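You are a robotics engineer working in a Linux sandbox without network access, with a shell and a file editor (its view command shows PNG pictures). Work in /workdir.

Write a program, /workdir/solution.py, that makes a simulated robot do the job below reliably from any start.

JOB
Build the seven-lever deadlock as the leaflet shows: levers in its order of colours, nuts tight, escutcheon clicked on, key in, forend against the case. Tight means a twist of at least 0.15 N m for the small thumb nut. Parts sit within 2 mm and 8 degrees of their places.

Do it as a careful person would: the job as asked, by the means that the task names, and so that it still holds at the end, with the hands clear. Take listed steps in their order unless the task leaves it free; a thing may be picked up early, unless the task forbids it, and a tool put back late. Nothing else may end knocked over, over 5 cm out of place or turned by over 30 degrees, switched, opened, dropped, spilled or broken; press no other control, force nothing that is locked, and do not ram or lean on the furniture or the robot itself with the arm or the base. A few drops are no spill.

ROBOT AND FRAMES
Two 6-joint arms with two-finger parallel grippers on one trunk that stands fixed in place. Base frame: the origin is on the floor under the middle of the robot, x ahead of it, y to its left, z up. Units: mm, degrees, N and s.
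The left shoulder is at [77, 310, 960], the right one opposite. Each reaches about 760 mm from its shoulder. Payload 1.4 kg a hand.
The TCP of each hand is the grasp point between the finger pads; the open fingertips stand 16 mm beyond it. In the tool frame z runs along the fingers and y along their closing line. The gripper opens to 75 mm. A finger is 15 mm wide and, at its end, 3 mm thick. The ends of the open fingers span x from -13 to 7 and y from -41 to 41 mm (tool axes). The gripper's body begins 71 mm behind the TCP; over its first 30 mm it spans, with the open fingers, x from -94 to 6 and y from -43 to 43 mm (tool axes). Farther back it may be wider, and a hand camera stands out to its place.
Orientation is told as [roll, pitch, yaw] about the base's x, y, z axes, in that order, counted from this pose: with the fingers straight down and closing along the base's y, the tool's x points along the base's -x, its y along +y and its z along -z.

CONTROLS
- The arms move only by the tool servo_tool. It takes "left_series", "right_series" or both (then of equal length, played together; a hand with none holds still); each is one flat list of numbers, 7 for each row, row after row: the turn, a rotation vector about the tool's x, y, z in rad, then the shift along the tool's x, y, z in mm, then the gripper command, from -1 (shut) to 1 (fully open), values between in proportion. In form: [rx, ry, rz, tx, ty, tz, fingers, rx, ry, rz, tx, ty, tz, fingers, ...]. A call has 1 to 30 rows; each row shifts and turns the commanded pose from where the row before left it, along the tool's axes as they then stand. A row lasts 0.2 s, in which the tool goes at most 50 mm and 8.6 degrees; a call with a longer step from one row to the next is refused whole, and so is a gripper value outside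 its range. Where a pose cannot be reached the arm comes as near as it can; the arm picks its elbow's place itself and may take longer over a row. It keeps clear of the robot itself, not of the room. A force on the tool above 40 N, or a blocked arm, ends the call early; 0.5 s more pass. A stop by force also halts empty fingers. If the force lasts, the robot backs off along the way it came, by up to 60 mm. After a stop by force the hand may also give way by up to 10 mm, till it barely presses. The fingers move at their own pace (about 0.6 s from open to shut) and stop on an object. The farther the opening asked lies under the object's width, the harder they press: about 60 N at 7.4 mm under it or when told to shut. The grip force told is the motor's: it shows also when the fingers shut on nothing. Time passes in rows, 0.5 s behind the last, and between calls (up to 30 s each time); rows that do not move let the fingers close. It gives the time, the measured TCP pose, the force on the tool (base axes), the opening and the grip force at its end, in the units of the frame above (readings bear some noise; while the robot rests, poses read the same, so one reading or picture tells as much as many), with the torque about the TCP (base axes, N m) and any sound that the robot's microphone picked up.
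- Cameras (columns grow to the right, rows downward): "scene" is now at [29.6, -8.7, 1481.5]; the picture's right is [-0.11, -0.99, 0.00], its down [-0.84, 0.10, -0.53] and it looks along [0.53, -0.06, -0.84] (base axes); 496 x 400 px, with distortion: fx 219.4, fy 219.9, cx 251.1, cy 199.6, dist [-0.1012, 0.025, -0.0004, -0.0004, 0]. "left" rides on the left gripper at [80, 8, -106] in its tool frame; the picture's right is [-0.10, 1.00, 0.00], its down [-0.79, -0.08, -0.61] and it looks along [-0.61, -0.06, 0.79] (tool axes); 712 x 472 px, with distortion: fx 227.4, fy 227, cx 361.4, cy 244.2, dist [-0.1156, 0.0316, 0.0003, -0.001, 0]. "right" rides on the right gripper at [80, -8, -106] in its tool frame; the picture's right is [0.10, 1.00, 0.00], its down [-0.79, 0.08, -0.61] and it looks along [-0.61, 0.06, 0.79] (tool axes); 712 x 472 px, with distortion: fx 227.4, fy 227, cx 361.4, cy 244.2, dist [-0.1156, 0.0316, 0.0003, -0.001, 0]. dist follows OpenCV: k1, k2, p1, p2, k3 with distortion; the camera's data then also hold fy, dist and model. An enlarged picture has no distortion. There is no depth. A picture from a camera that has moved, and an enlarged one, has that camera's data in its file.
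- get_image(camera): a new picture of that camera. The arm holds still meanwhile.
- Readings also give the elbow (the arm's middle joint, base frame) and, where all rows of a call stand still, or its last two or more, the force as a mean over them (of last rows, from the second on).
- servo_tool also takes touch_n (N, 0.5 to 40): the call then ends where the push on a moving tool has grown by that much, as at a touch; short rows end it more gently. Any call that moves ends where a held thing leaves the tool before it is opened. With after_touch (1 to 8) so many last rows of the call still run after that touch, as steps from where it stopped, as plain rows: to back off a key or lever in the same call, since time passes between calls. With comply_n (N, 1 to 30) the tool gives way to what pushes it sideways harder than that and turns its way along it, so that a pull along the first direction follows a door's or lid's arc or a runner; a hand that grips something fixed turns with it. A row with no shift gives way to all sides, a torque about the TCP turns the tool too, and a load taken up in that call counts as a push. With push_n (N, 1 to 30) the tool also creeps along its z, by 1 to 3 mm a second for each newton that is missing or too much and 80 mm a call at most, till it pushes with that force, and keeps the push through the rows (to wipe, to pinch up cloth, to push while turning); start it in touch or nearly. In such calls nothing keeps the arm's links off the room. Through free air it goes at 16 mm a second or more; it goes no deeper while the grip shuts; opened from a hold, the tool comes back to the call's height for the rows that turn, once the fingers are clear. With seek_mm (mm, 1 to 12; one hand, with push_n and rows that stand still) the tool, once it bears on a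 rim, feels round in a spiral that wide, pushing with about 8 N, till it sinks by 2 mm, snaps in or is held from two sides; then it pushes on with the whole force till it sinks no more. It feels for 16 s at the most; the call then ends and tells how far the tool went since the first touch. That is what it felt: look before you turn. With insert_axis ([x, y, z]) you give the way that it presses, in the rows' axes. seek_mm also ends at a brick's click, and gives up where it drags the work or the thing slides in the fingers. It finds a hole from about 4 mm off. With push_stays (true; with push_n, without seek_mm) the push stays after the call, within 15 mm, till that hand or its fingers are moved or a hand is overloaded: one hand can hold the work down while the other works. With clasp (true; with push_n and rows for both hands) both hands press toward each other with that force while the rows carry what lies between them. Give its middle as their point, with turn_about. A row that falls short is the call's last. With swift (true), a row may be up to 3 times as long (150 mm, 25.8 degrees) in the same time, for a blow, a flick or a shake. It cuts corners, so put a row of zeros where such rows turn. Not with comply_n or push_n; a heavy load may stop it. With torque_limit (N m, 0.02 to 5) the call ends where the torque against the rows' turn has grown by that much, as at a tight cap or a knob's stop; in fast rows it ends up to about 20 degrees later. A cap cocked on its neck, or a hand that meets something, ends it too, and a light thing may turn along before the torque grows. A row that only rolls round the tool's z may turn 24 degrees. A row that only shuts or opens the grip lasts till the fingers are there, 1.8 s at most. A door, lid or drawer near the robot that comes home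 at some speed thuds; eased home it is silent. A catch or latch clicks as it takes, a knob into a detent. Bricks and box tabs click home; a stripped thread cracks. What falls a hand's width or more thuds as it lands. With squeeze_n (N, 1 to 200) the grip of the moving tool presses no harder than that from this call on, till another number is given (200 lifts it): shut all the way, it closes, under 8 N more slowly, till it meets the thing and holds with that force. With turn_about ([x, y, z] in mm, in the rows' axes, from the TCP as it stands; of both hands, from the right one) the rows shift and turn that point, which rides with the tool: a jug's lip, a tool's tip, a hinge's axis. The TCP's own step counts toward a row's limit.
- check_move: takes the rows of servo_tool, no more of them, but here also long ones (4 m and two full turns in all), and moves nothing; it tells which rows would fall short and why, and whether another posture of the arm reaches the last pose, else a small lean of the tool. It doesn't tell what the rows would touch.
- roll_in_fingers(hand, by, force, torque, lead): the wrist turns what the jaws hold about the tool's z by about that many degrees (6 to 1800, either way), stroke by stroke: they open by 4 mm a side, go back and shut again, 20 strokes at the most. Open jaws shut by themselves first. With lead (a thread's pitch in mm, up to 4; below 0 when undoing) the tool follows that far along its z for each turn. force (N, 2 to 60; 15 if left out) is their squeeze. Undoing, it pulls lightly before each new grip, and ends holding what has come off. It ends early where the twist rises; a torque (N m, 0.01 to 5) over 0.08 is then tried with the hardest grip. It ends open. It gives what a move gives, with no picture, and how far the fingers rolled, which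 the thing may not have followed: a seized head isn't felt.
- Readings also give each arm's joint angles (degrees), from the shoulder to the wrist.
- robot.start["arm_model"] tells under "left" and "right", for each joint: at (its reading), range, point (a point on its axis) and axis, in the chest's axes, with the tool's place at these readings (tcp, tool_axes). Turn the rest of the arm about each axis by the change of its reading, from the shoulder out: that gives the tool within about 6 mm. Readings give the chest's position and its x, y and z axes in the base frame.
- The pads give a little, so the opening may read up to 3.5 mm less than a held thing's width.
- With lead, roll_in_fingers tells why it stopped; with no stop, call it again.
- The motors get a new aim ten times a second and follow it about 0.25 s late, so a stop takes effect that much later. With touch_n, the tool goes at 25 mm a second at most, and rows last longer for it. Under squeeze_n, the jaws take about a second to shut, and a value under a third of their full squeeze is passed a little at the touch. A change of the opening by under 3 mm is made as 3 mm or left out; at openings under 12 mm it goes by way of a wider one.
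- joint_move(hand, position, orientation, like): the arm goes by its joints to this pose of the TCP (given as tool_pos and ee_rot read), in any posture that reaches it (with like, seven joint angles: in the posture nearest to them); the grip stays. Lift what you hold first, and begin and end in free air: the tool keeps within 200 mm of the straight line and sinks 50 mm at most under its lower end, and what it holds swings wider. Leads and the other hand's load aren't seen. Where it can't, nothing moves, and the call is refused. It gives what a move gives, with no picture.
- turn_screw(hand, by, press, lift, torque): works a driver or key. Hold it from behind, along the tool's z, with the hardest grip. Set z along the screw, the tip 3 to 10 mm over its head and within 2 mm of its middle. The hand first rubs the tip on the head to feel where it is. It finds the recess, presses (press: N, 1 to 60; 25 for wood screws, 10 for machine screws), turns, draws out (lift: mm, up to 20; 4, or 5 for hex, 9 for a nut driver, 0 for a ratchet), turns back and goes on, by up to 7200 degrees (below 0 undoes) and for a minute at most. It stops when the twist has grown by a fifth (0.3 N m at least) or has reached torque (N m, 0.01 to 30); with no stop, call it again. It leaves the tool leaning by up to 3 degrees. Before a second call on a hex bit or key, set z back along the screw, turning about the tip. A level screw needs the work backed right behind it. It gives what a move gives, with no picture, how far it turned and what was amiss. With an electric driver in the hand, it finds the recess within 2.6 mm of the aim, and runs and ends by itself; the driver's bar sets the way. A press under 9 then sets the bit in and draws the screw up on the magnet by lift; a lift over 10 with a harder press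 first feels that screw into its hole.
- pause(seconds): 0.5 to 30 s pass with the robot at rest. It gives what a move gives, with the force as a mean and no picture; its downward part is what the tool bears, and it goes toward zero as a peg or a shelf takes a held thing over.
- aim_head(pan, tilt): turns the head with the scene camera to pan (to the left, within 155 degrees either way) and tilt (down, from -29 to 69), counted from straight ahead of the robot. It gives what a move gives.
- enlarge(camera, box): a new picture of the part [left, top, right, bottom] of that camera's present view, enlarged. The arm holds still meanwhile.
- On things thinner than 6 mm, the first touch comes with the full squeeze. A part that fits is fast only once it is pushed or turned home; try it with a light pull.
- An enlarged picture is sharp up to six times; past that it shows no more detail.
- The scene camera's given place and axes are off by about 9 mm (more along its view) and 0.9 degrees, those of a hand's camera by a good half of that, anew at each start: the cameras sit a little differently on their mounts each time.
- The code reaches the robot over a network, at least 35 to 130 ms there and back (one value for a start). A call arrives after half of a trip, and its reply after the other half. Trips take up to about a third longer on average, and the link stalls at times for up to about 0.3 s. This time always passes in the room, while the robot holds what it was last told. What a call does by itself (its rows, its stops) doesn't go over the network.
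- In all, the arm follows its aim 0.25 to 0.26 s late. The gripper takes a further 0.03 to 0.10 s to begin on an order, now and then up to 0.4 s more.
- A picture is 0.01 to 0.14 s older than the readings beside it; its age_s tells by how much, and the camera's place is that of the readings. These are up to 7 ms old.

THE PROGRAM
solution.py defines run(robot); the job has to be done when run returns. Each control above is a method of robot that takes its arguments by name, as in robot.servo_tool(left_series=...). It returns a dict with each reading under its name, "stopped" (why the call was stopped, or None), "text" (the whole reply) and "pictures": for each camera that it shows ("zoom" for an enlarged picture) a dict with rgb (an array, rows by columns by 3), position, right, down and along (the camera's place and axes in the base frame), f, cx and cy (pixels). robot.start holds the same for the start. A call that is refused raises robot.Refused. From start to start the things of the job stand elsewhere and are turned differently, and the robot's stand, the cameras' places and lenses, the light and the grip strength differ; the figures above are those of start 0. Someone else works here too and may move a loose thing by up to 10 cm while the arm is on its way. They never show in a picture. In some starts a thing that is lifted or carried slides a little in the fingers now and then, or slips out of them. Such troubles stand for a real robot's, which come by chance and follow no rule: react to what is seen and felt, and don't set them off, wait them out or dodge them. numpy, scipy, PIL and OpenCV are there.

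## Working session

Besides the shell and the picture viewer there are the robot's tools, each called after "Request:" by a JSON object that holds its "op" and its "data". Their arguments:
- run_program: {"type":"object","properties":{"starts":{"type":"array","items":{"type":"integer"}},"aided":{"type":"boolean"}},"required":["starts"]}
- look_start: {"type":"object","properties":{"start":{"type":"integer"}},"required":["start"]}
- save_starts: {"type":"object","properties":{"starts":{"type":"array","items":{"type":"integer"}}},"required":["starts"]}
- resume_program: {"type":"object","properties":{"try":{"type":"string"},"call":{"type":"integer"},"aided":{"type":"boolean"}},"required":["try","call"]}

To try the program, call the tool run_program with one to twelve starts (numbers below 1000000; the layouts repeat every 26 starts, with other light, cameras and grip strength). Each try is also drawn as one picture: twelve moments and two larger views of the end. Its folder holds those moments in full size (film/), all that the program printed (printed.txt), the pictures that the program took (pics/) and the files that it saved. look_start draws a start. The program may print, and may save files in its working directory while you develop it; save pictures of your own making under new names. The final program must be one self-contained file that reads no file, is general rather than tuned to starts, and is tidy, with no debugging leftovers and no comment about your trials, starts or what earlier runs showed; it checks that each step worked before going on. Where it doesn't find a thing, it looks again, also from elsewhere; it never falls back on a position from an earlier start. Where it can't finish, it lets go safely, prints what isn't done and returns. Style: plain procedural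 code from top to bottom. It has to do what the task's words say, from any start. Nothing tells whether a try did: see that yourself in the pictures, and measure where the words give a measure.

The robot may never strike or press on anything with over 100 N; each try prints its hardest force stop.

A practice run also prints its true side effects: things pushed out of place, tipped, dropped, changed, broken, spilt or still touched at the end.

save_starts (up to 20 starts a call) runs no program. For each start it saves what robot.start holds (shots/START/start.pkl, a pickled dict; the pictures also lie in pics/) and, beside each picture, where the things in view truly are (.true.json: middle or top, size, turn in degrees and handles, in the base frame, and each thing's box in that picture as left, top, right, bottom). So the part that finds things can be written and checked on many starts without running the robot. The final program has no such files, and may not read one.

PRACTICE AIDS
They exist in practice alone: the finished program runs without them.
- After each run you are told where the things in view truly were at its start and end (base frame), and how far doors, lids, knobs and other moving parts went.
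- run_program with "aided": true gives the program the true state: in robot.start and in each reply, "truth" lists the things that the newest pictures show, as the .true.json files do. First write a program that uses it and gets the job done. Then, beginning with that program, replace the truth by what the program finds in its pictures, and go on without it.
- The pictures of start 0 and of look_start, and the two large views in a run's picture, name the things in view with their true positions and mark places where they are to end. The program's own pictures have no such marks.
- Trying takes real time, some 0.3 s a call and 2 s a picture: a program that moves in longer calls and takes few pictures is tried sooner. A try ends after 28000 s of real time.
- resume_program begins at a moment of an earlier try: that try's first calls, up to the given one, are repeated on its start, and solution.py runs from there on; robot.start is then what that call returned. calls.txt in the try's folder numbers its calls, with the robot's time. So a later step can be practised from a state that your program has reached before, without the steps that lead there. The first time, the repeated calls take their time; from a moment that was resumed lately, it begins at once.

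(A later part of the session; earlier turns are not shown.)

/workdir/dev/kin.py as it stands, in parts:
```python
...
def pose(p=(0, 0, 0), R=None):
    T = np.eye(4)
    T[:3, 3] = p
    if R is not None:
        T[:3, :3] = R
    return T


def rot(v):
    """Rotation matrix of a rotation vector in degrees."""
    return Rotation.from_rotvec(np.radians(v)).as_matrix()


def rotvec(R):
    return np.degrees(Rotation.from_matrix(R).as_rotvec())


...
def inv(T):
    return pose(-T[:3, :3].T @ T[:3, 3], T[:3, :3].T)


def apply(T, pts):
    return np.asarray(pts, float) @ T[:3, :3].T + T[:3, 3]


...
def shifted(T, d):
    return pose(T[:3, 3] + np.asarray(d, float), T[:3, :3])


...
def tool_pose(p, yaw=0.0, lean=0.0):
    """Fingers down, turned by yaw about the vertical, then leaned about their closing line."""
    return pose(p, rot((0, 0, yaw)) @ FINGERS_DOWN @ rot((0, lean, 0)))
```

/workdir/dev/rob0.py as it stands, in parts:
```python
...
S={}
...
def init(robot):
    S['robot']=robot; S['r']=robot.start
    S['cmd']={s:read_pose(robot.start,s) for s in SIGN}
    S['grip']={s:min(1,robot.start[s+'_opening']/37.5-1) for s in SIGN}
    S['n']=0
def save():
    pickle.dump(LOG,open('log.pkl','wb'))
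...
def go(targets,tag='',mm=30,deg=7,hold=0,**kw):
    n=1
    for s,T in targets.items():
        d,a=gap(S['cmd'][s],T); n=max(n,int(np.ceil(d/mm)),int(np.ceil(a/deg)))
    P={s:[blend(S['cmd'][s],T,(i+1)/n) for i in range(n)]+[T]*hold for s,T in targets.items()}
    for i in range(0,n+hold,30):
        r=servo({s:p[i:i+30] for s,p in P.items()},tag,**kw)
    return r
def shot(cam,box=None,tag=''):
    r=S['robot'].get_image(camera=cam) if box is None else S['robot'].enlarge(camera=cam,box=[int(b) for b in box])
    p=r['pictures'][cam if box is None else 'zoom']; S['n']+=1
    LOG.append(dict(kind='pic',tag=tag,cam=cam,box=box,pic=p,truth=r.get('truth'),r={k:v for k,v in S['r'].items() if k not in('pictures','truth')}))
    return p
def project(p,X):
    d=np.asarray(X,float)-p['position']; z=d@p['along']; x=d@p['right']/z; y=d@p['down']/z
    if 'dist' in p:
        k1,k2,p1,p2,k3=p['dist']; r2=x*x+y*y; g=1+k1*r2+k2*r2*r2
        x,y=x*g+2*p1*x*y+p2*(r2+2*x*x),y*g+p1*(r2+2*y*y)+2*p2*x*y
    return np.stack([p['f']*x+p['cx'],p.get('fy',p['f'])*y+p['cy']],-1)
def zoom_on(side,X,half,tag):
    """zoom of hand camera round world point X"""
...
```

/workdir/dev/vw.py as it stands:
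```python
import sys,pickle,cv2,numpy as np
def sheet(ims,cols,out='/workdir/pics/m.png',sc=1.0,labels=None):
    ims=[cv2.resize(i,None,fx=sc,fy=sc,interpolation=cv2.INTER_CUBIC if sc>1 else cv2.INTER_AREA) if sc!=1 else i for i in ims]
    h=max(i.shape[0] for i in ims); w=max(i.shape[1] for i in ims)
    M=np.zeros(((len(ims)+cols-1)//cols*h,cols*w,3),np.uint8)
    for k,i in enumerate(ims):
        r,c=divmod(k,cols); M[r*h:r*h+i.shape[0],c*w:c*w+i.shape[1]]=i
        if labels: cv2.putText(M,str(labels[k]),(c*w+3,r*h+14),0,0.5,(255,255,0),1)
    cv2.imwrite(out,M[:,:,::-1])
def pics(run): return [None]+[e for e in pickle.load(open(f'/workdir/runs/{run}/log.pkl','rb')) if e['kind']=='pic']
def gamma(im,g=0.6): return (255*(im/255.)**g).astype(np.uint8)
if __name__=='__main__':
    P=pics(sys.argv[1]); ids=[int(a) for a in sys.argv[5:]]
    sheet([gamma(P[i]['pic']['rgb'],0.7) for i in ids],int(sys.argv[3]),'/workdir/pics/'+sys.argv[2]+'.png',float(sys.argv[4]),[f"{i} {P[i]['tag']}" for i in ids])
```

```bash
cd /workdir; cat > dev/shape.py <<'E'
import numpy as np
from kin import *

# ---------------------------------------------------------------- solid shapes
# A shape is a dict: "quads" (its faces, for hiding), "ends" (its edges), "sides" (the two face normals at each edge).


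def circle(x, y, d, n=24, turn=0.0):
    a = np.radians(turn) + np.arange(n) * 2 * np.pi / n
    return np.stack([x + d / 2 * np.cos(a), y + d / 2 * np.sin(a)], 1)


def rect(x0, x1, y0, y1, r=0.0):
    if not r:
        return np.array([(x0, y0), (x1, y0), (x1, y1), (x0, y1)], float)
    mids = ((x0 + r, y0 + r), (x1 - r, y0 + r), (x1 - r, y1 - r), (x0 + r, y1 - r))
    return np.concatenate([circle(x, y, 2 * r, 16, 180 + 90 * k)[:5] for k, (x, y) in enumerate(mids)])


def keyhole(y, d, width, end):
    """Outline of a keyhole: round at y, its slot reaching down to end."""
    a = np.arcsin(width / d)
    t = np.linspace(a, 2 * np.pi - a, 19) - np.pi / 2
    return np.vstack([np.stack([d / 2 * np.cos(t), y + d / 2 * np.sin(t)], 1), [(-width / 2, end), (width / 2, end)]])


def cap(rings, z, up):
    """Cuts a flat face with holes into trapezoids."""
    a = np.concatenate(rings)
    b = np.concatenate([np.roll(r, -1, 0) for r in rings])
    xs = np.unique(np.round(a[:, 0], 3))
    quads = []
    for x0, x1 in zip(xs[:-1], xs[1:]):
        k = (a[:, 0] > (x0 + x1) / 2) != (b[:, 0] > (x0 + x1) / 2)
        y = a[k, 1:] + (np.array([x0, x1]) - a[k, :1]) * (b[k, 1:] - a[k, 1:]) / (b[k, :1] - a[k, :1])
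        y = y[np.argsort(y.sum(1))]
        for lo, hi in zip(y[0::2], y[1::2]):
            quads.append([(x0, lo[0], z), (x1, lo[1], z), (x1, hi[1] + 1e-4, z), (x0, hi[0] + 1e-4, z)][::up])
    return np.array(quads).reshape(-1, 4, 3)


def solid(outline, z0, z1, holes=(), top=None, rims=(1, 1)):
    """A prism with holes; with top, a taper to that outline. rims: whether its lower and upper rims show as edges."""
    quads, ends, sides = [], [], []
    lower = [np.asarray(r, float) for r in (outline, *holes)]
    upper = lower if top is None else [np.asarray(top, float)] + lower[1:]
    for k, (a, b) in enumerate(zip(lower, upper)):
        area = np.sum(a[:, 0] * np.roll(a[:, 1], -1) - a[:, 1] * np.roll(a[:, 0], -1))
        way = 1 if (area > 0) == (k == 0) else -1
        a, b = np.c_[a[::way], np.full(len(a), z0)], np.c_[b[::way], np.full(len(b), z1)]
        a1, b1 = np.roll(a, -1, 0), np.roll(b, -1, 0)
        n = np.cross(b1 - a, b - a1)
        n /= np.linalg.norm(n, axis=1, keepdims=True)
        quads.append(np.stack([a, a1, b1, b], 1))
        ends.append(np.stack([a, b], 1))
        sides.append(np.stack([n, np.roll(n, 1, 0)], 1))
        for shown, p, q, up in ((rims[0], a, a1, -1), (rims[1], b, b1, 1)):
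            if shown:
                ends.append(np.stack([p, q], 1))
                sides.append(np.stack([n, np.tile((0.0, 0.0, up), (len(n), 1))], 1))
    quads += [cap(lower, z0, -1), cap(upper, z1, 1)]
    return {"quads": np.concatenate(quads), "ends": np.concatenate(ends), "sides": np.concatenate(sides)}


def block(x0, x1, y0, y1, z0, z1, rims=(1, 1)):
    return solid(rect(x0, x1, y0, y1), z0, z1, rims=rims)


def pin(x, y, d, z0, z1, tip, taper):
    return join(solid(circle(x, y, d), z0, z1 - taper, rims=(1, 0)),
                solid(circle(x, y, d), z1 - taper, z1, top=circle(x, y, tip), rims=(0, 1)))


def join(*shapes):
    return {k: np.concatenate([s[k] for s in shapes]) for k in ("quads", "ends", "sides")}


def placed(shape, T):
    return {"quads": apply(T, shape["quads"]), "ends": apply(T, shape["ends"]), "sides": shape["sides"] @ T[:3, :3].T}


def plain(shape):
    """The shape as something that only hides what is behind it."""
    return {"quads": shape["quads"], "ends": shape["ends"][:0], "sides": shape["sides"][:0]}
E
cat > dev/see.py <<'E'
import cv2
import numpy as np
from kin import *
from shape import *

# ---------------------------------------------------------------- fitting shapes to pictures
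# A view is an enlarged picture with its pinhole data, its edge gradients and the camera's pose as read.


def make_view(pic):
    tone = np.log(pic["rgb"].astype(np.float32) + 25.0)
    view = {"rgb": pic["rgb"], "f": pic["f"], "c": np.array([pic["cx"], pic["cy"]]), "size": np.array(pic["rgb"].shape[1::-1])}
    u, _, vt = np.linalg.svd(np.stack([pic["right"], pic["down"], pic["along"]], 1))
    view["pose"] = pose(pic["position"], u @ vt)
    for name, sigma in (("fine", 1.0), ("coarse", 1.8)):
        g = cv2.GaussianBlur(tone, (0, 0), sigma)
        gx, gy = (cv2.Sobel(g, cv2.CV_32F, i, 1 - i, ksize=3, scale=sigma / 8) for i in (1, 0))
        tensor = np.stack([(gx * gx).sum(2), (gx * gy).sum(2), (gy * gy).sum(2)], 2)
        noise = np.sqrt(np.median(tensor[..., 0] + tensor[..., 2]))
        view[name] = tensor / (0.008 + 2 * noise) ** 2
    return view


def pixels(view, P):
    return P[..., :2] / np.maximum(P[..., 2:], 1e-3) * view["f"] + view["c"]


def hidden(P, quads, slack=0.3):
    """Which of the points (camera frame) lie behind one of the faces."""
    n = np.cross(quads[:, 2] - quads[:, 0], quads[:, 3] - quads[:, 1])
    d = np.einsum("ij,ij->i", n, quads[:, 0])
    uv = quads[..., :2] / np.maximum(quads[..., 2:], 1e-3)
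    at = P[:, :2] / P[:, 2:]
    keep = (d < 0) & (uv.max(1) > at.min(0)).all(1) & (uv.min(1) < at.max(0)).all(1)
    quads, n, d = quads[keep], n[keep], d[keep]
    walls = np.cross(quads, np.roll(quads, -1, 1))
    near = P * (1 - slack / np.linalg.norm(P, axis=1, keepdims=True))
    i, j = np.nonzero((P @ walls[:, 0].T <= 0) & (P @ walls[:, 2].T <= 0))
    hit = (np.einsum("ikj,ij->ik", walls[j][:, 1::2], P[i]) <= 0).all(1) & (np.einsum("ij,ij->i", near[i], n[j]) < d[j])
    out = np.zeros(len(P), bool)
    out[i[hit]] = True
    return out


def outline(view, shape, T, screens=None, step=4.0, margin=3.0):
    """Points along the shape's edges that show in the view: edge numbers and fractions along them."""
    ends, sides = apply(T, shape["ends"]), shape["sides"] @ T[:3, :3].T
    ray = ends.mean(1)
    facing = -np.einsum("ijk,ik->ij", sides, ray / np.linalg.norm(ray, axis=1, keepdims=True))
    sharp = np.einsum("ij,ij->i", sides[:, 0], sides[:, 1]) < 0.8
    shown = (facing.max(1) > 0) & (sharp | (facing.min(1) <= 0)) & (ends[..., 2].min(1) > 15)
    length = np.linalg.norm(np.diff(pixels(view, ends), axis=1)[:, 0], axis=1) * shown
    total = np.cumsum(length)
    at = np.arange(step / 2, total[-1], step)
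    edge = np.searchsorted(total, at)
    part = 1 - (total[edge] - at) / length[edge]
    P = ends[edge, 0] + part[:, None] * (ends[edge, 1] - ends[edge, 0])
    uv = pixels(view, P)
    keep = ((uv > margin) & (uv < view["size"] - 1 - margin)).all(1)
    edge, part, P = edge[keep], part[keep], P[keep]
    if len(P):
        quads = apply(T, shape["quads"])
        keep = ~hidden(P, quads if screens is None else np.concatenate([quads, screens]))
        edge, part = edge[keep], part[keep]
    return edge, part


def edge_points(shape, edge, part):
    a, b = shape["ends"][edge, 0], shape["ends"][edge, 1]
    return a + part[:, None] * (b - a), (b - a) / np.linalg.norm(b - a, axis=1, keepdims=True)


def project_edges(view, T, X, along):
    """Camera points, pixels and picture normals of edge points."""
    P = apply(T, X)
    uv = pixels(view, P)
    t = pixels(view, P + 0.05 * along @ T[:3, :3].T) - uv
    t /= np.maximum(np.linalg.norm(t, axis=1, keepdims=True), 1e-9)
    return P, uv, np.stack([-t[:, 1], t[:, 0]], 1)


def across(tensor, nx, ny):
    """Strength of the picture's edges that run square to the normal."""
    return np.sqrt(np.maximum((tensor[..., 0] - tensor[..., 2]) * (nx * nx - ny * ny) + 4 * tensor[..., 1] * nx * ny, 0))


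def nearest_edges(view, uv, n, reach):
    """For each point, the offset along its normal to the likeliest edge, and that edge's weight."""
    s = np.arange(-np.ceil(2.5 * reach) - 1, np.ceil(2.5 * reach) + 1.5)
    at = (uv[:, None] + s[None, :, None] * n[:, None]).astype(np.float32)
    e = across(cv2.remap(view["coarse" if reach > 3 else "fine"], at[..., 0], at[..., 1], cv2.INTER_LINEAR), n[:, :1], n[:, 1:])
    left, mid, right = e[:, :-2], e[:, 1:-1], e[:, 2:]
    off = s[1:-1] + np.clip(0.5 * (left - right) / np.minimum(left - 2 * mid + right, -1e-6), -0.5, 0.5)
    weight = mid ** 2 / (mid ** 2 + 2.0) * ((mid > left) & (mid >= right) & (mid > 0.5)) * np.exp(-0.5 * (off / reach) ** 2)
    best = weight.argmax(1)[:, None]
    return np.take_along_axis(off, best, 1)[:, 0], np.take_along_axis(weight, best, 1)[:, 0]


def edge_jacobian(view, T, P, n, centre):
    """Change of each point's offset with a turn (degrees, about centre) and a shift of the shape, in its own axes."""
    g = np.c_[n, -np.einsum("ij,ij->i", n, P[:, :2] / P[:, 2:])] * view["f"] / P[:, 2:] @ T[:3, :3]
    return np.c_[np.radians(np.cross(apply(inv(T), P) - centre, g)), g]


def refine(view, shape, T, prior, spread, screens=None, reaches=(6, 4, 2.5, 1.5, 1.0)):
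    """Moves the shape's pose T (camera frame) onto the picture's edges.

    spread: how far it may be from prior, as turns about and shifts along the shape's axes.
    Gives the pose and the share of its outline that was found.
    """
    centre = (shape["ends"].min((0, 1)) + shape["ends"].max((0, 1))) / 2
    stiff = 1 / np.asarray(spread, float) ** 2
    score = 0.0
    for k, reach in enumerate(reaches):
        if k % 2 == 0:
            X, along = edge_points(shape, *outline(view, shape, T, screens))
        if len(X) < 20:
            return T, 0.0
        for _ in range(3):
            P, uv, n = project_edges(view, T, X, along)
            off, w = nearest_edges(view, uv, n, reach)
            J = edge_jacobian(view, T, P, n, centre)
            score = w.mean()
            w = w / (12 * reach ** 2)
            D = inv(T) @ prior
            pull = np.r_[rotvec(D[:3, :3]), apply(D, centre) - centre]
            d = np.linalg.solve(J.T @ (J * w[:, None]) + np.diag(stiff), J.T @ (w * off) + stiff * pull)
            R = rot(d[:3])
            T = T @ pose(centre - R @ centre + d[3:], R)
    return T, score


def edge_maps(view, shrink):
    """For 12 directions, how well an edge of that direction shows near each place of the shrunk picture."""
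    key = ("maps", shrink)
    if key not in view:
        maps = []
        for a in np.arange(12) * np.pi / 12:
            e = across(view["coarse"], np.float32(np.cos(a)), np.float32(np.sin(a)))
            e = cv2.dilate(e * e / (e * e + 4), np.ones((shrink, shrink), np.uint8))[::shrink, ::shrink]
            maps.append(e - 0.6 * cv2.blur(e, (9, 9)))
        view[key] = np.stack(maps)
    return view[key]


def slide_search(view, shape, T, radius, screens=None, shrink=3, keep=2):
    """Slides the shape's outline over the picture by up to radius mm; gives the best (score, pose) pairs."""
    X, along = edge_points(shape, *outline(view, shape, T, screens, step=2.0 * shrink, margin=-40))
    if len(X) < 12:
        return []
    P, uv, n = project_edges(view, T, X, along)
    mid = P.mean(0)
    r = int(np.ceil(radius * view["f"] / mid[2] / shrink)) + 1
    pad = 2 * r + 16
    maps = np.pad(edge_maps(view, shrink), ((0, 0), (pad, pad), (pad, pad)))
    way = np.round(np.arctan2(n[:, 1], n[:, 0]) / np.pi * 12).astype(int) % 12
    total = np.zeros((2 * r + 1, 2 * r + 1), np.float32)
    for k, (u, v) in zip(way, np.round(uv / shrink).astype(int) + pad - r):
        total += maps[k, v:v + 2 * r + 1, u:u + 2 * r + 1]
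    found = []
    for _ in range(keep):
        v, u = np.unravel_index(total.argmax(), total.shape)
        seen = mid + np.array([u - r, v - r, 0]) * shrink * mid[2] / view["f"]
        axis = np.cross(mid, seen) / np.linalg.norm(mid) / np.linalg.norm(seen)
        found.append((total[v, u] / len(X), pose(R=rot(np.degrees(axis))) @ T))
        total[max(v - 3, 0):v + 4, max(u - 3, 0):u + 4] = -1e9
    return found


def search(view, shape, guesses, radius, spread, screens=None, tries=4):
    """The best fit of the shape from any of the guessed poses, each up to radius mm off across the line of sight."""
    found = sorted((c for T in guesses for c in slide_search(view, shape, T, radius, screens)), key=lambda c: -c[0])
    fits = [refine(view, shape, T, T, spread, screens) for _, T in found[:tries]]
    return max(fits, key=lambda fit: fit[1], default=(guesses[0], 0.0))
E
cat > dev/dbg.py <<'E'
from see import *
from vw import sheet,pics,gamma
np.set_printoptions(precision=2,suppress=True,linewidth=170)
def draw(view,shape,T,screens=None,im=None,sc=1,col=None,g=0.7):
    if im is None: im=cv2.resize(gamma(view['rgb'],g),None,fx=sc,fy=sc,interpolation=cv2.INTER_CUBIC)
    X,al=edge_points(shape,*outline(view,shape,T,screens,step=4))
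    if not len(X): return im
    P,uv,n=project_edges(view,T,X,al); off,w=nearest_edges(view,uv,n,1.0)
    for p,ww in zip(uv,w):
        q=(p+0.5)*sc-0.5
        cv2.circle(im,(int(q[0]*16),int(q[1]*16)),12,col or ((0,255,255) if ww>0.3 else (255,0,0)),-1,cv2.LINE_AA,4)
    return im
def calibrate(build,par,free,obs,iters=(6,4,3,2,1.5,1.2,1,1),sig=1.5):
    """obs: list of [view,T,screens]; adjusts par (dict) in place"""
    p0=dict(par)
    for reach in iters:
        sh=build(par); shs=[]
        for k in free:
            q=dict(par); q[k]+=0.01; shs.append(build(q))
        H=np.diag([1/sig**2]*len(free)); b=np.array([(p0[k]-par[k])/sig**2 for k in free])
        for o in obs:
            v,T,scr=o[:3]
            T,s=refine(v,sh,T,T,[5,5,5,10,10,10],scr,(reach,)); o[1]=T
            e,pt=outline(v,sh,T,scr); X,al=edge_points(sh,e,pt)
            P,uv,n=project_edges(v,T,X,al); off,w=nearest_edges(v,uv,n,reach); w=w/(4*reach**2)
            J=edge_jacobian(v,T,P,n,np.zeros(3))
            K=np.stack([((pixels(v,apply(T,edge_points(s2,e,pt)[0]))-uv)*n).sum(1)/0.01 for s2 in shs],1)
            A=np.linalg.inv(J.T@(J*w[:,None])+1e-3*np.eye(6)); B=J.T@(K*w[:,None])
            H=H+K.T@(K*w[:,None])-B.T@A@B; b=b+K.T@(w*off)-B.T@A@(J.T@(w*off))
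        d=np.linalg.solve(H,b)
        for k,x in zip(free,d): par[k]+=x
    sd=np.sqrt(np.diag(np.linalg.inv(H)))
    sh=build(par)
    for o in obs:
        o[1],s=refine(o[0],sh,o[1],o[1],[5,5,5,10,10,10],o[2],(1.5,1,1)); print(round(s,2),end=' ')
    print(); print(', '.join(f'{k}={par[k]:.2f}'+(f'({s:.1f})' if s>0.15 else '') for k,s in zip(free,sd)))
    return sh
def pnp(view,X,uv):
    K=np.array([[view['f'],0,view['c'][0]],[0,view['f'],view['c'][1]],[0,0,1]])
    ok,r,t=cv2.solvePnP(np.array(X,float),np.array(uv,float),K,None,flags=cv2.SOLVEPNP_SQPNP)
    return pose(t.ravel(),cv2.Rodrigues(r)[0])
E
cat > dev/c1.py <<'E'
import sys; sys.path.insert(0,'/workdir/dev')
from dbg import *
from scipy.optimize import least_squares
P=pics('006_start4')
# hand-picked points in the 1.15x sheet (tile origin removed)
org={15:(0,0),16:(819,0),17:(0,546),45:(819,546),46:(0,1092),48:(819,1092)}
pts={
15:dict(boltN=(545,175),pivot=(326,352),studL=(424,357),studR=(84,153),pilL=(425,302),pilR=(100,85),wFL=(333,394),wNL=(493,303),plNL=(600,157),pkFL=(308,205),pkFR=(236,153),jNL=(503,200)),
16:dict(boltF=(1086,173),boltN=(1282,398),pivot=(1223,208),studL=(1281,336),studR=(1616,32),pilL=(1278,322),pilR=(1579,45),wFL=(1109,196),wNL=(1281,388),plFL=(1041,170),plNL=(1281,432),plNR=(1603,169),pkFL=(1321,193),pkFR=(1389,128),pkNR=(1444,205),jNL=(1319,375),jNR=(1574,162)),
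17:dict(boltN=(434,691),boltF=(432,829),studL=(368,946),studR=(51,953),pilL=(368,885),pilR=(54,892),wFL=(416,932),wNL=(411,817),plNL=(480,644),jNL=(374,779),jNR=(31,783),pkFL=(273,829),pkFR=(192,830),wFR=(72,938)),
45:dict(boltN=(1089,791),boltF=(1385,762),pivot=(1290,914),studL=(1178,924),pilL=(1180,893),wFL=(1365,846),wNL=(1127,862),plNL=(1047,760),plFL=(1421,717),pkFL=(1240,941),pkFR=(1245,997),jNL=(1102,867)),
46:dict(boltN=(338,1224),boltF=(560,1411),pivot=(444,1490),studL=(378,1444),pilL=(377,1407),pilR=(235,1584),wFL=(539,1473),wNL=(361,1350),plNL=(324,1150),plFL=(602,1397),plNR=(142,1462),pkFL=(364,1458),pkFR=(325,1501),jNL=(311,1314),jNR=(181,1502)),
48:dict(boltN=(1083,1344),boltF=(1394,1310),pivot=(1294,1498),studL=(1193,1538),studR=(1226,1624),pilL=(1190,1488),pilR=(1222,1584),wFL=(1366,1444),wNL=(1139,1464),plNL=(1034,1314),plFL=(1436,1262),jNL=(1106,1432))}
G=dict(boltN=(-58,-41,12),boltF=(-58,41,12),pivot=(-32,10,42),studL=(-38,-15,60),studR=(38,-15,60),pilL=(-38,-15,44),pilR=(38,-15,44),wFL=(-50,29,44),wNL=(-50,-29,44),wFR=(50,29,44),plNL=(-67,-50,8),plFL=(-67,50,8),plNR=(46,-50,8),pkFL=(-12,-2,22),pkFR=(6,-2,22),pkNR=(6,-22,22),jNL=(-42,-39,30),jNR=(38,-39,30))
names=list(G);V={i:make_view(P[i]['pic']) for i in pts}
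UV={i:{k:(np.array(v)-org[i])/1.15 for k,v in d.items()} for i,d in pts.items()}
T0={i:pnp(V[i],[G[k] for k in d],list(d.values())) for i,d in UV.items()}
def unpack(x):
    X=x[:3*len(names)].reshape(-1,3); Ts={i:T0[i]@pose(d[3:],rot(d[:3])) for i,d in zip(T0,x[3*len(names):].reshape(-1,6))}
    return dict(zip(names,X)),Ts
def res(x):
    X,Ts=unpack(x)
    r=[(pixels(V[i],apply(Ts[i],np.array([X[k] for k in d])))-np.array(list(d.values()))).ravel() for i,d in UV.items()]
    r.append(10*np.r_[X['wFL'][:2]-(-50,29),X['wNL'][0]+50,X['wFR'][:2]-(50,29),X['plNL'][2]-8,X['plFL'][2]-8,X['plNR'][2]-8])
    return np.concatenate(r)
s=least_squares(res,np.r_[np.array(list(G.values())).ravel(),np.zeros(36)],loss='soft_l1')
X,Ts=unpack(s.x); print(np.abs(s.fun).max(),np.abs(s.fun).mean())
for k in X: print(k,X[k])
for i in Ts:
    W=V[i]['pose']@Ts[i]; print(i,W[:3,3],rotvec(rot((0,0,90))@W[:3,:3]))
import pickle; pickle.dump(Ts,open('/workdir/dev/caseT.pkl','wb'))
E
python3 dev/c1.py
```

```text
42.04646690072485 0.9537919993067668
boltN [-56.52 -39.96  12.54]
boltF [-55.45  40.95  13.15]
pivot [-33.2   10.3   52.24]
studL [-40.02 -16.38  63.21]
studR [ 34.23 -15.88  63.78]
pilL [-39.97 -16.37  48.27]
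pilR [ 34.55 -15.77  49.01]
wFL [-50.    29.    48.68]
wNL [-50.   -27.94  47.57]
wFR [50.   29.   49.28]
plNL [-65.33 -50.14   8.  ]
plFL [-64.77  51.06   8.  ]
plNR [ 42.07 -50.8    8.  ]
pkFL [-14.64  -3.35  28.96]
pkFR [ 4.72 -3.86 29.33]
pkNR [  7.11 -28.7   14.45]
jNL [-42.42 -37.43  30.99]
jNR [ 30.05 -37.95  31.35]
15 [433.46 -17.04 738.91] [-1.96 -1.8   3.8 ]
16 [445.16  -9.1  747.42] [-2.05 -1.03  4.12]
17 [429.31 -11.75 736.1 ] [-2.4  -2.24  3.59]
45 [437.77  -1.76 740.75] [-1.82  0.34  0.42]
46 [436.49   3.77 740.22] [-2.44  1.02  0.4 ]
48 [438.13  -2.45 742.15] [-1.62 -0.58  0.18]
```

```bash
cd /workdir; cat > dev/c2.py <<'E'
import sys; sys.path.insert(0,'/workdir/dev')
from dbg import *
import pickle
def build(p):
    g=type('P',(),p)
    F,W=g.floor,g.wall
    return join(
     block(g.px0,g.px1,-g.py,g.py,0,8),
     solid(circle(g.bx,-g.by,g.bd,6,g.bt),8,g.bz),solid(circle(g.bx,g.by,g.bd,6,g.bt),8,g.bz),
     block(g.jx0,g.jx1,-g.jy,-29,8,g.jz),block(g.jx0,g.jx1,29,g.jy,8,g.jz),
     block(-g.ex,g.ex1,-g.ey,g.ey,8,g.bot,(1,0)),
     block(-50,50,-29,29,g.bot,F,(1,0)),
     solid([(-50,-29),(-50+g.t,-29),(-50+g.t,29-g.t),(50-g.t,29-g.t),(50-g.t,g.gy1),(50,g.gy1),(50,29),(-50,29)],F,W),
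     block(-50+g.t,50-g.t,-29,-29+g.t,F,g.low),
     block(50-g.t,50,-29,g.gy0,F,W),
     solid(rect(g.kx-g.kw-g.kt,g.kx+g.kw+g.kt,g.ky-g.kh-g.kt,g.ky+g.kh+g.kt),F,g.kz,[rect(g.kx-g.kw,g.kx+g.kw,g.ky-g.kh,g.ky+g.kh)]),
     pin(g.vx,g.vy,g.vd,F,g.vz,g.vtip,g.vtap),
     solid(circle(g.lx,g.sy,g.pd),F,g.pz),solid(circle(g.rx,g.sy,g.pd),F,g.pz),
     pin(g.lx,g.sy,g.sd,g.pz,g.sz,g.stip,g.stap),pin(g.rx,g.sy,g.sd,g.pz,g.sz,g.stip,g.stap))
par=dict(px0=-65,px1=42,py=50,bx=-56,by=40.5,bd=11.5,bt=0,bz=12.5,jx0=-42,jx1=30,jy=37.5,jz=31,ex=48,ex1=36,ey=28,bot=23,floor=26,wall=48.5,t=3,gy1=23,gy0=-3,low=38,
  kx=-5,ky=-14,kw=8.4,kh=9.4,kt=1.5,kz=29,vx=-33.2,vy=10.3,vd=5,vz=52,vtip=3.5,vtap=1,lx=-40,rx=34.3,sy=-16,pd=9,pz=48.5,sd=5,sz=63.5,stip=3.5,stap=1)
if __name__=='__main__':
    P=pics('006_start4'); Ts=pickle.load(open('/workdir/dev/caseT.pkl','rb'))
    obs=[[make_view(P[i]['pic']),T,None] for i,T in Ts.items()]
    sh=calibrate(build,par,list(par),obs,iters=(5,4,3,3,2,2,1.5,1.2,1,1))
    sheet([draw(v,sh,T,sc=1.2) for v,T,_ in obs],2)
    pickle.dump((par,[o[1] for o in obs]),open('/workdir/dev/case2.pkl','wb'))
E
time python3 dev/c2.py
```

```text
0.66 0.77 0.57 0.64 0.61 0.58 
px0=-65.18, px1=43.13(0.2), py=51.08, bx=-55.98, by=41.04, bd=11.84, bt=-1.54(1.1), bz=12.69, jx0=-41.63, jx1=31.74, jy=38.42, jz=30.42, ex=46.93, ex1=37.57(0.2), ey=28.05(0.2), bot=22.84, floor=26.07, wall=48.87, t=2.85, gy1=23.40(0.2), gy0=-3.53(0.2), low=35.54, kx=-4.28, ky=-14.75, kw=8.71, kh=9.56, kt=0.94, kz=28.32, vx=-32.05, vy=10.19, vd=5.98, vz=52.56(0.2), vtip=4.14(0.2), vtap=1.08(0.7), lx=-39.08, rx=36.09, sy=-16.29, pd=8.94, pz=49.22, sd=4.93, sz=64.42, stip=3.10(0.2), stap=1.40(0.5)
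real	0m7.066s
user	0m10.389s
sys	0m0.204s
```

View /workdir/pics/m.png

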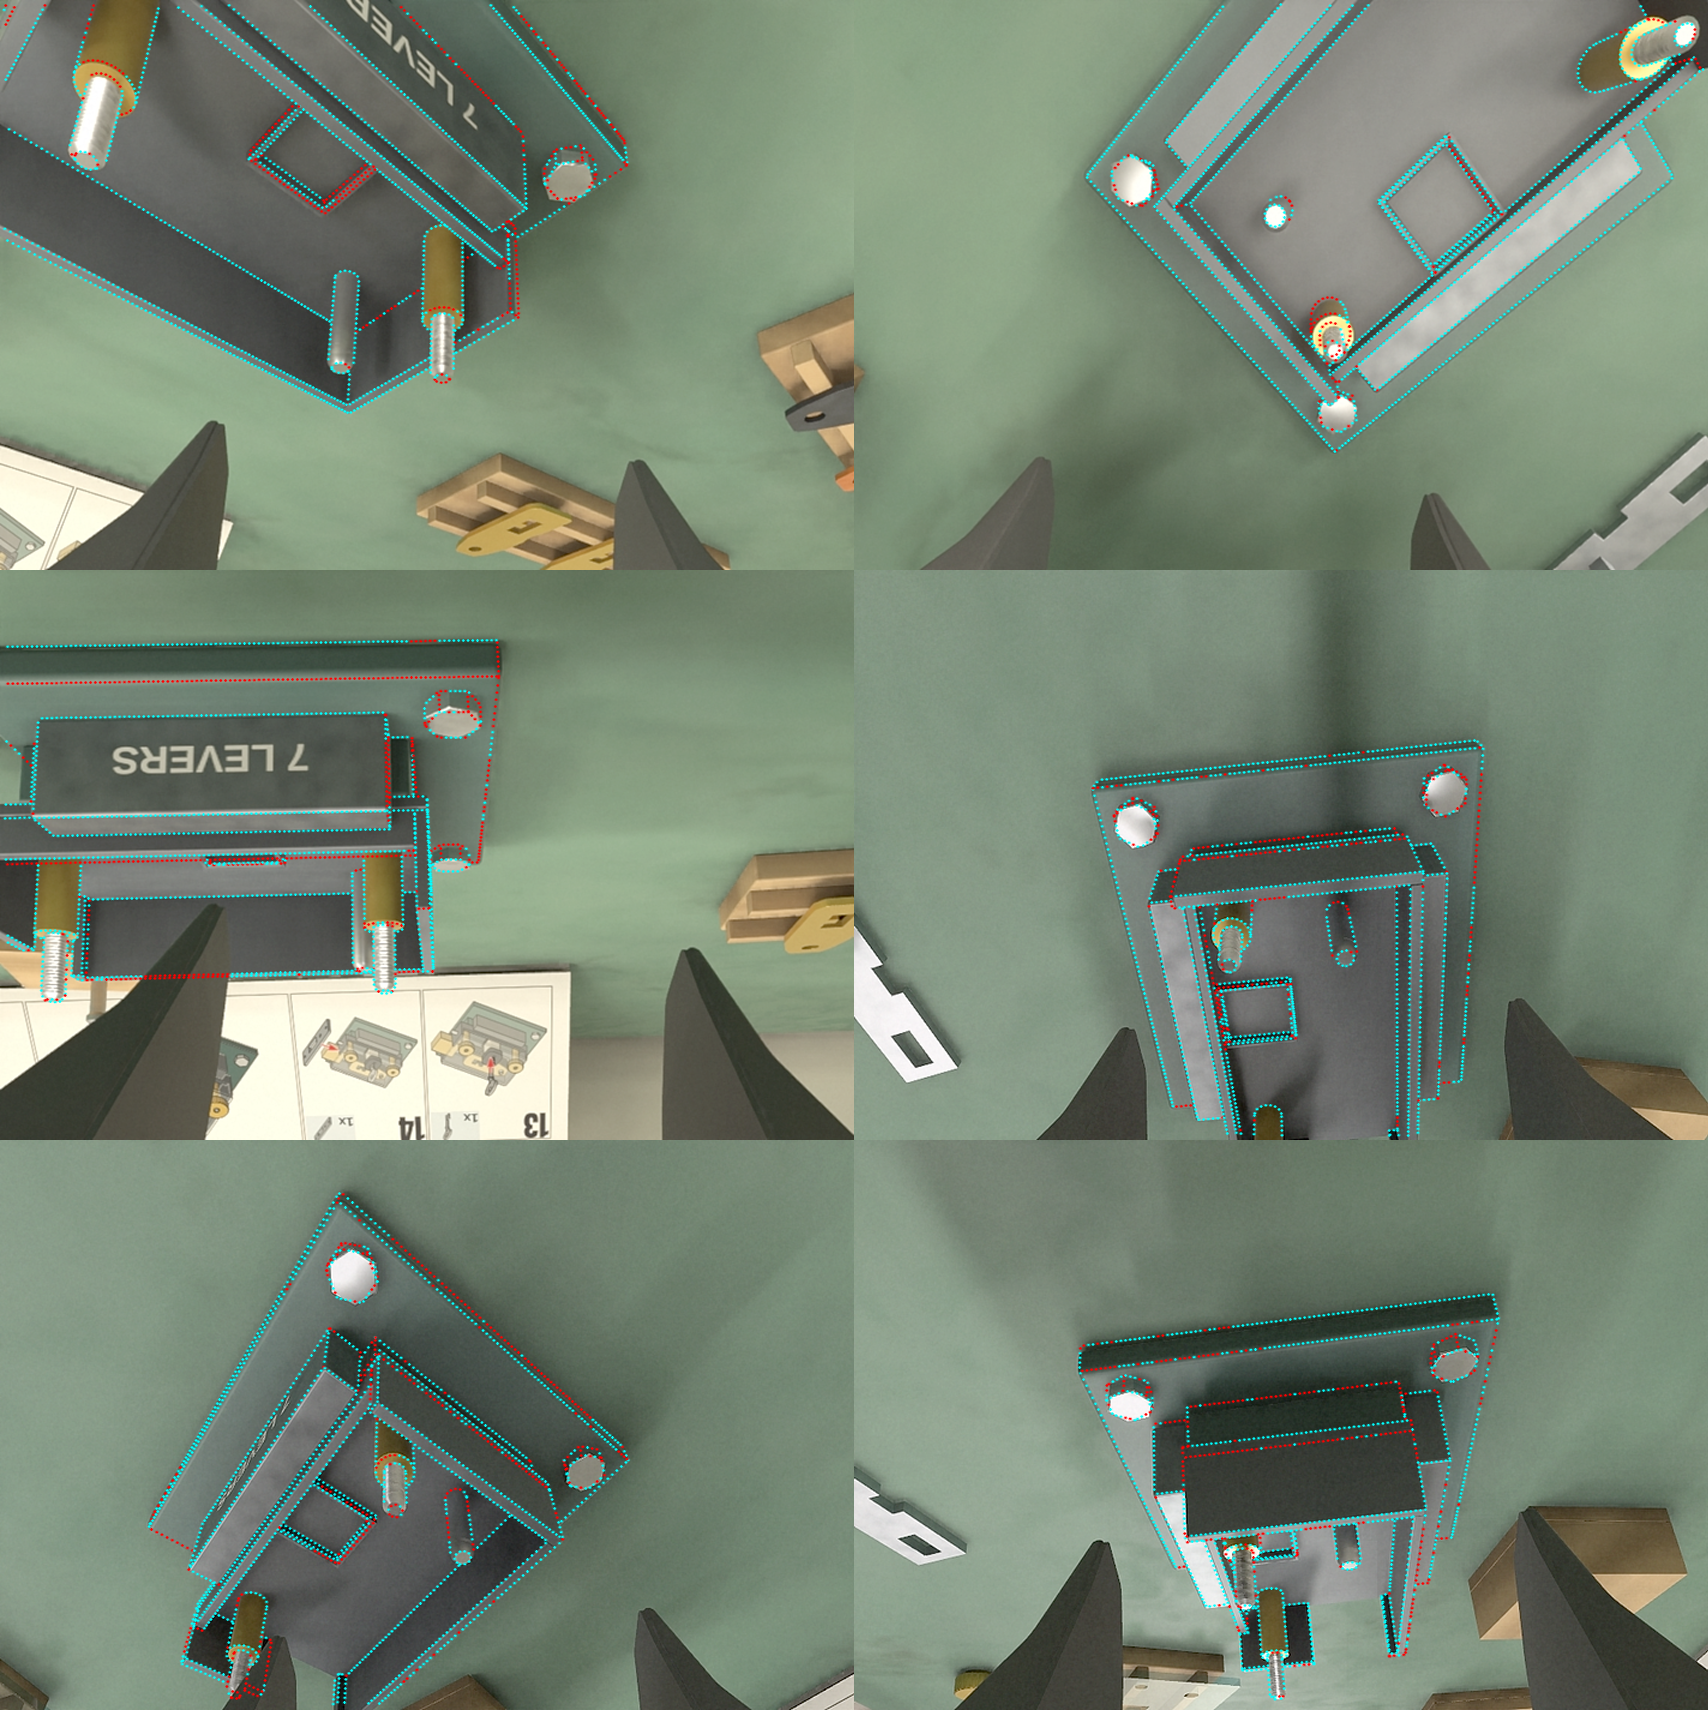

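```bash
cd /workdir; cat > solution.py <<'E'
import sys; sys.path.insert(0,'/workdir/dev')
from rob0 import *
def run(robot):
    init(robot)
    go({'left':tool_pose((330,200,930),-90,-45),'right':tool_pose((330,-100,900),0)},'park')
    S['grip']['right']=-0.2
    go({'left':tool_pose((345,10,885),-90,-50),'right':tool_pose((330,-70,900),0)},hold=4)
    for yaw,g in ((0,-0.2),(45,-0.2),(90,-0.2),(90,-1),(130,-0.2),(-40,0.2)):
        S['grip']['right']=g
        T=tool_pose((330,-95 if yaw>0 else -70,900),yaw)
        go({'right':T},hold=4)
        zoom_on('left',apply(T,(-15,0,-25)),55,f'side{yaw}_{g}')
        zoom_on('left',apply(T,(0,0,3)),20,f'tip{yaw}_{g}')
        shot('right',[220,170,500,360],f'own{g}')
    S['grip']['right']=1
    go({'left':tool_pose((330,200,930),-90,-45)})
    go({'left':tool_pose((230,490,990),20)})
    C=(436,-5,775)
    for yaw,lean,off in ((0,-20,(20,0,80)),(90,0,(10,0,75)),(90,-30,(0,0,80)),(45,-15,(20,0,80)),(135,10,(10,0,80)),(135,-20,(0,0,80)),(-40,0,(0,0,80)),(0,-40,(-10,0,90)),(70,-50,(-20,0,90)),(150,30,(0,0,80))):
        view('right',C,yaw,lean,off,65,'case',880)
    for name,X,half in (('slide',(294,26,745),55),('cover',(344,-174,760),60)):
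        for yaw,lean,off in ((0,10,(20,0,70)),(60,-10,(0,0,65)),(110,-30,(-10,0,70)),(150,0,(0,0,70))):
            view('right',X,yaw,lean,off,half,name,880)
    view('right',(476,-383,745),0,-35,(-15,0,60),20,'nut')
    view('right',(476,-383,745),60,-10,(0,0,50),20,'nut')
    for name,X,half in (('key',(538,-81,785),50),('forend',(547,-292,763),60)):
        for yaw,lean,off in ((0,-35,(0,0,90)),(90,-35,(-20,0,90)),(-70,-35,(-20,0,90)),(30,-25,(10,0,90))):
            view('right',X,yaw,lean,off,half,name,900)
    go({'right':shifted(S['cmd']['right'],(0,0,80))}); go({'right':tool_pose((230,-490,990),0)})
    for yaw,lean,off in ((-90,0,(10,0,75)),(-45,-10,(20,0,75)),(-120,10,(0,0,75)),(-90,-30,(-10,0,80)),(0,-15,(20,0,80)),(60,10,(0,0,80)),(80,30,(0,0,80))):
        view('left',C,yaw,lean,off,65,'case',880)
    for X in ((365,241),(368,299),(362,183),(371,357),(513,305),(520,247),(526,190)):
        view('left',(*X,760),0,-12,(30,0,50),40,'lever')
    view('left',(513,305,760),60,-30,(0,0,50),40,'lever')
    view('left',(520,247,755),0,-15,(30,0,90),100,'rest')
    view('left',(520,247,755),-70,-25,(0,0,100),100,'rest')
    save()
E
```

```text
(no output)
```

Request:
{"op": "run_program", "data": {"starts": [4], "aided": true}}

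```text
start 4: the program ran to its end; ended at 222 s after 202 calls; force stops 0; side effects: none; picture: runs/007_start4/film.png
truly, at the start (base frame, mm): deadlock slide middle [294.0, 26.0, 751.0], turned 102.0 degrees; key guide middle [452.0, -313.0, 751.0], turned 174.0 degrees; deadlock lever middle [365.0, 241.0, 759.0], turned 179.0 degrees; deadlock lever middle [513.0, 305.0, 759.0], turned -177.0 degrees; deadlock lever middle [371.0, 357.0, 759.0], turned 178.0 degrees; deadlock lever middle [526.0, 190.0, 759.0], turned -172.0 degrees; deadlock lever middle [362.0, 183.0, 759.0], turned 174.0 degrees; deadlock lever middle [368.0, 299.0, 759.0], turned 178.0 degrees; deadlock lever middle [520.0, 247.0, 759.0], turned -172.0 degrees; deadlock cover middle [344.0, -174.0, 760.0], turned -121.0 degrees; deadlock key middle [538.0, -81.0, 781.0], turned -104.0 degrees; deadlock forend middle [547.0, -292.0, 763.0], turned -98.0 degrees; small thumb nut middle [262.0, -148.0, 745.0], turned -124.0 degrees; small thumb nut middle [476.0, -383.0, 745.0], turned -64.0 degrees; keyhole escutcheon middle [373.0, -308.0, 746.0], turned -67.0 degrees; cover rest middle [344.0, -174.0, 749.0], turned -121.0 degrees
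truly, at the end (base frame, mm): deadlock slide middle [294.0, 26.0, 751.0], turned 102.0 degrees; key guide middle [452.0, -313.0, 751.0], turned 174.0 degrees; deadlock lever middle [365.0, 241.0, 759.0], turned 179.0 degrees; deadlock lever middle [513.0, 305.0, 759.0], turned -177.0 degrees; deadlock lever middle [371.0, 357.0, 759.0], turned 178.0 degrees; deadlock lever middle [526.0, 190.0, 759.0], turned -172.0 degrees; deadlock lever middle [362.0, 183.0, 759.0], turned 174.0 degrees; deadlock lever middle [368.0, 299.0, 759.0], turned 178.0 degrees; deadlock lever middle [520.0, 247.0, 759.0], turned -172.0 degrees; deadlock cover middle [344.0, -174.0, 760.0], turned -121.0 degrees; deadlock key middle [538.0, -81.0, 781.0], turned -104.0 degrees; deadlock forend middle [547.0, -292.0, 763.0], turned -98.0 degrees; small thumb nut middle [262.0, -148.0, 745.0], turned -124.0 degrees; small thumb nut middle [476.0, -383.0, 745.0], turned -64.0 degrees; keyhole escutcheon middle [373.0, -308.0, 746.0], turned -67.0 degrees; short lever rest middle [520.0, 247.0, 749.0], turned -84.0 degrees
unreachable key -70 -35 -47.1091948973628
unreachable case -90 0 -12.252952631170356
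```

```bash
cd /workdir; python3 - <<'E'
import sys; sys.path.insert(0,'dev')
from vw import *
print([(i,e['tag']) for i,e in enumerate(pics('007_start4')) if e])
E
python3 dev/vw.py 007_start4 m 3 0.85 1 2 4 7 8 11 13 14 17
```

```text
[(1, 'side0_-0.2'), (2, 'tip0_-0.2'), (3, 'own-0.2'), (4, 'side45_-0.2'), (5, 'tip45_-0.2'), (6, 'own-0.2'), (7, 'side90_-0.2'), (8, 'tip90_-0.2'), (9, 'own-0.2'), (10, 'side90_-1'), (11, 'tip90_-1'), (12, 'own-1'), (13, 'side130_-0.2'), (14, 'tip130_-0.2'), (15, 'own-0.2'), (16, 'side-40_0.2'), (17, 'tip-40_0.2'), (18, 'own0.2'), (19, 'case'), (20, 'case'), (21, 'case'), (22, 'case'), (23, 'case'), (24, 'case'), (25, 'case'), (26, 'case'), (27, 'case'), (28, 'case'), (29, 'slide'), (30, 'slide'), (31, 'slide'), (32, 'slide'), (33, 'cover'), (34, 'cover'), (35, 'cover'), (36, 'cover'), (37, 'nut'), (38, 'nut'), (39, 'key'), (40, 'key'), (41, 'key'), (42, 'forend'), (43, 'forend'), (44, 'forend'), (45, 'forend'), (46, 'case'), (47, 'case'), (48, 'case'), (49, 'case'), (50, 'case'), (51, 'case'), (52, 'lever'), (53, 'lever'), (54, 'lever'), (55, 'lever'), (56, 'lever'), (57, 'lever'), (58, 'lever'), (59, 'lever'), (60, 'rest'), (61, 'rest')]
```

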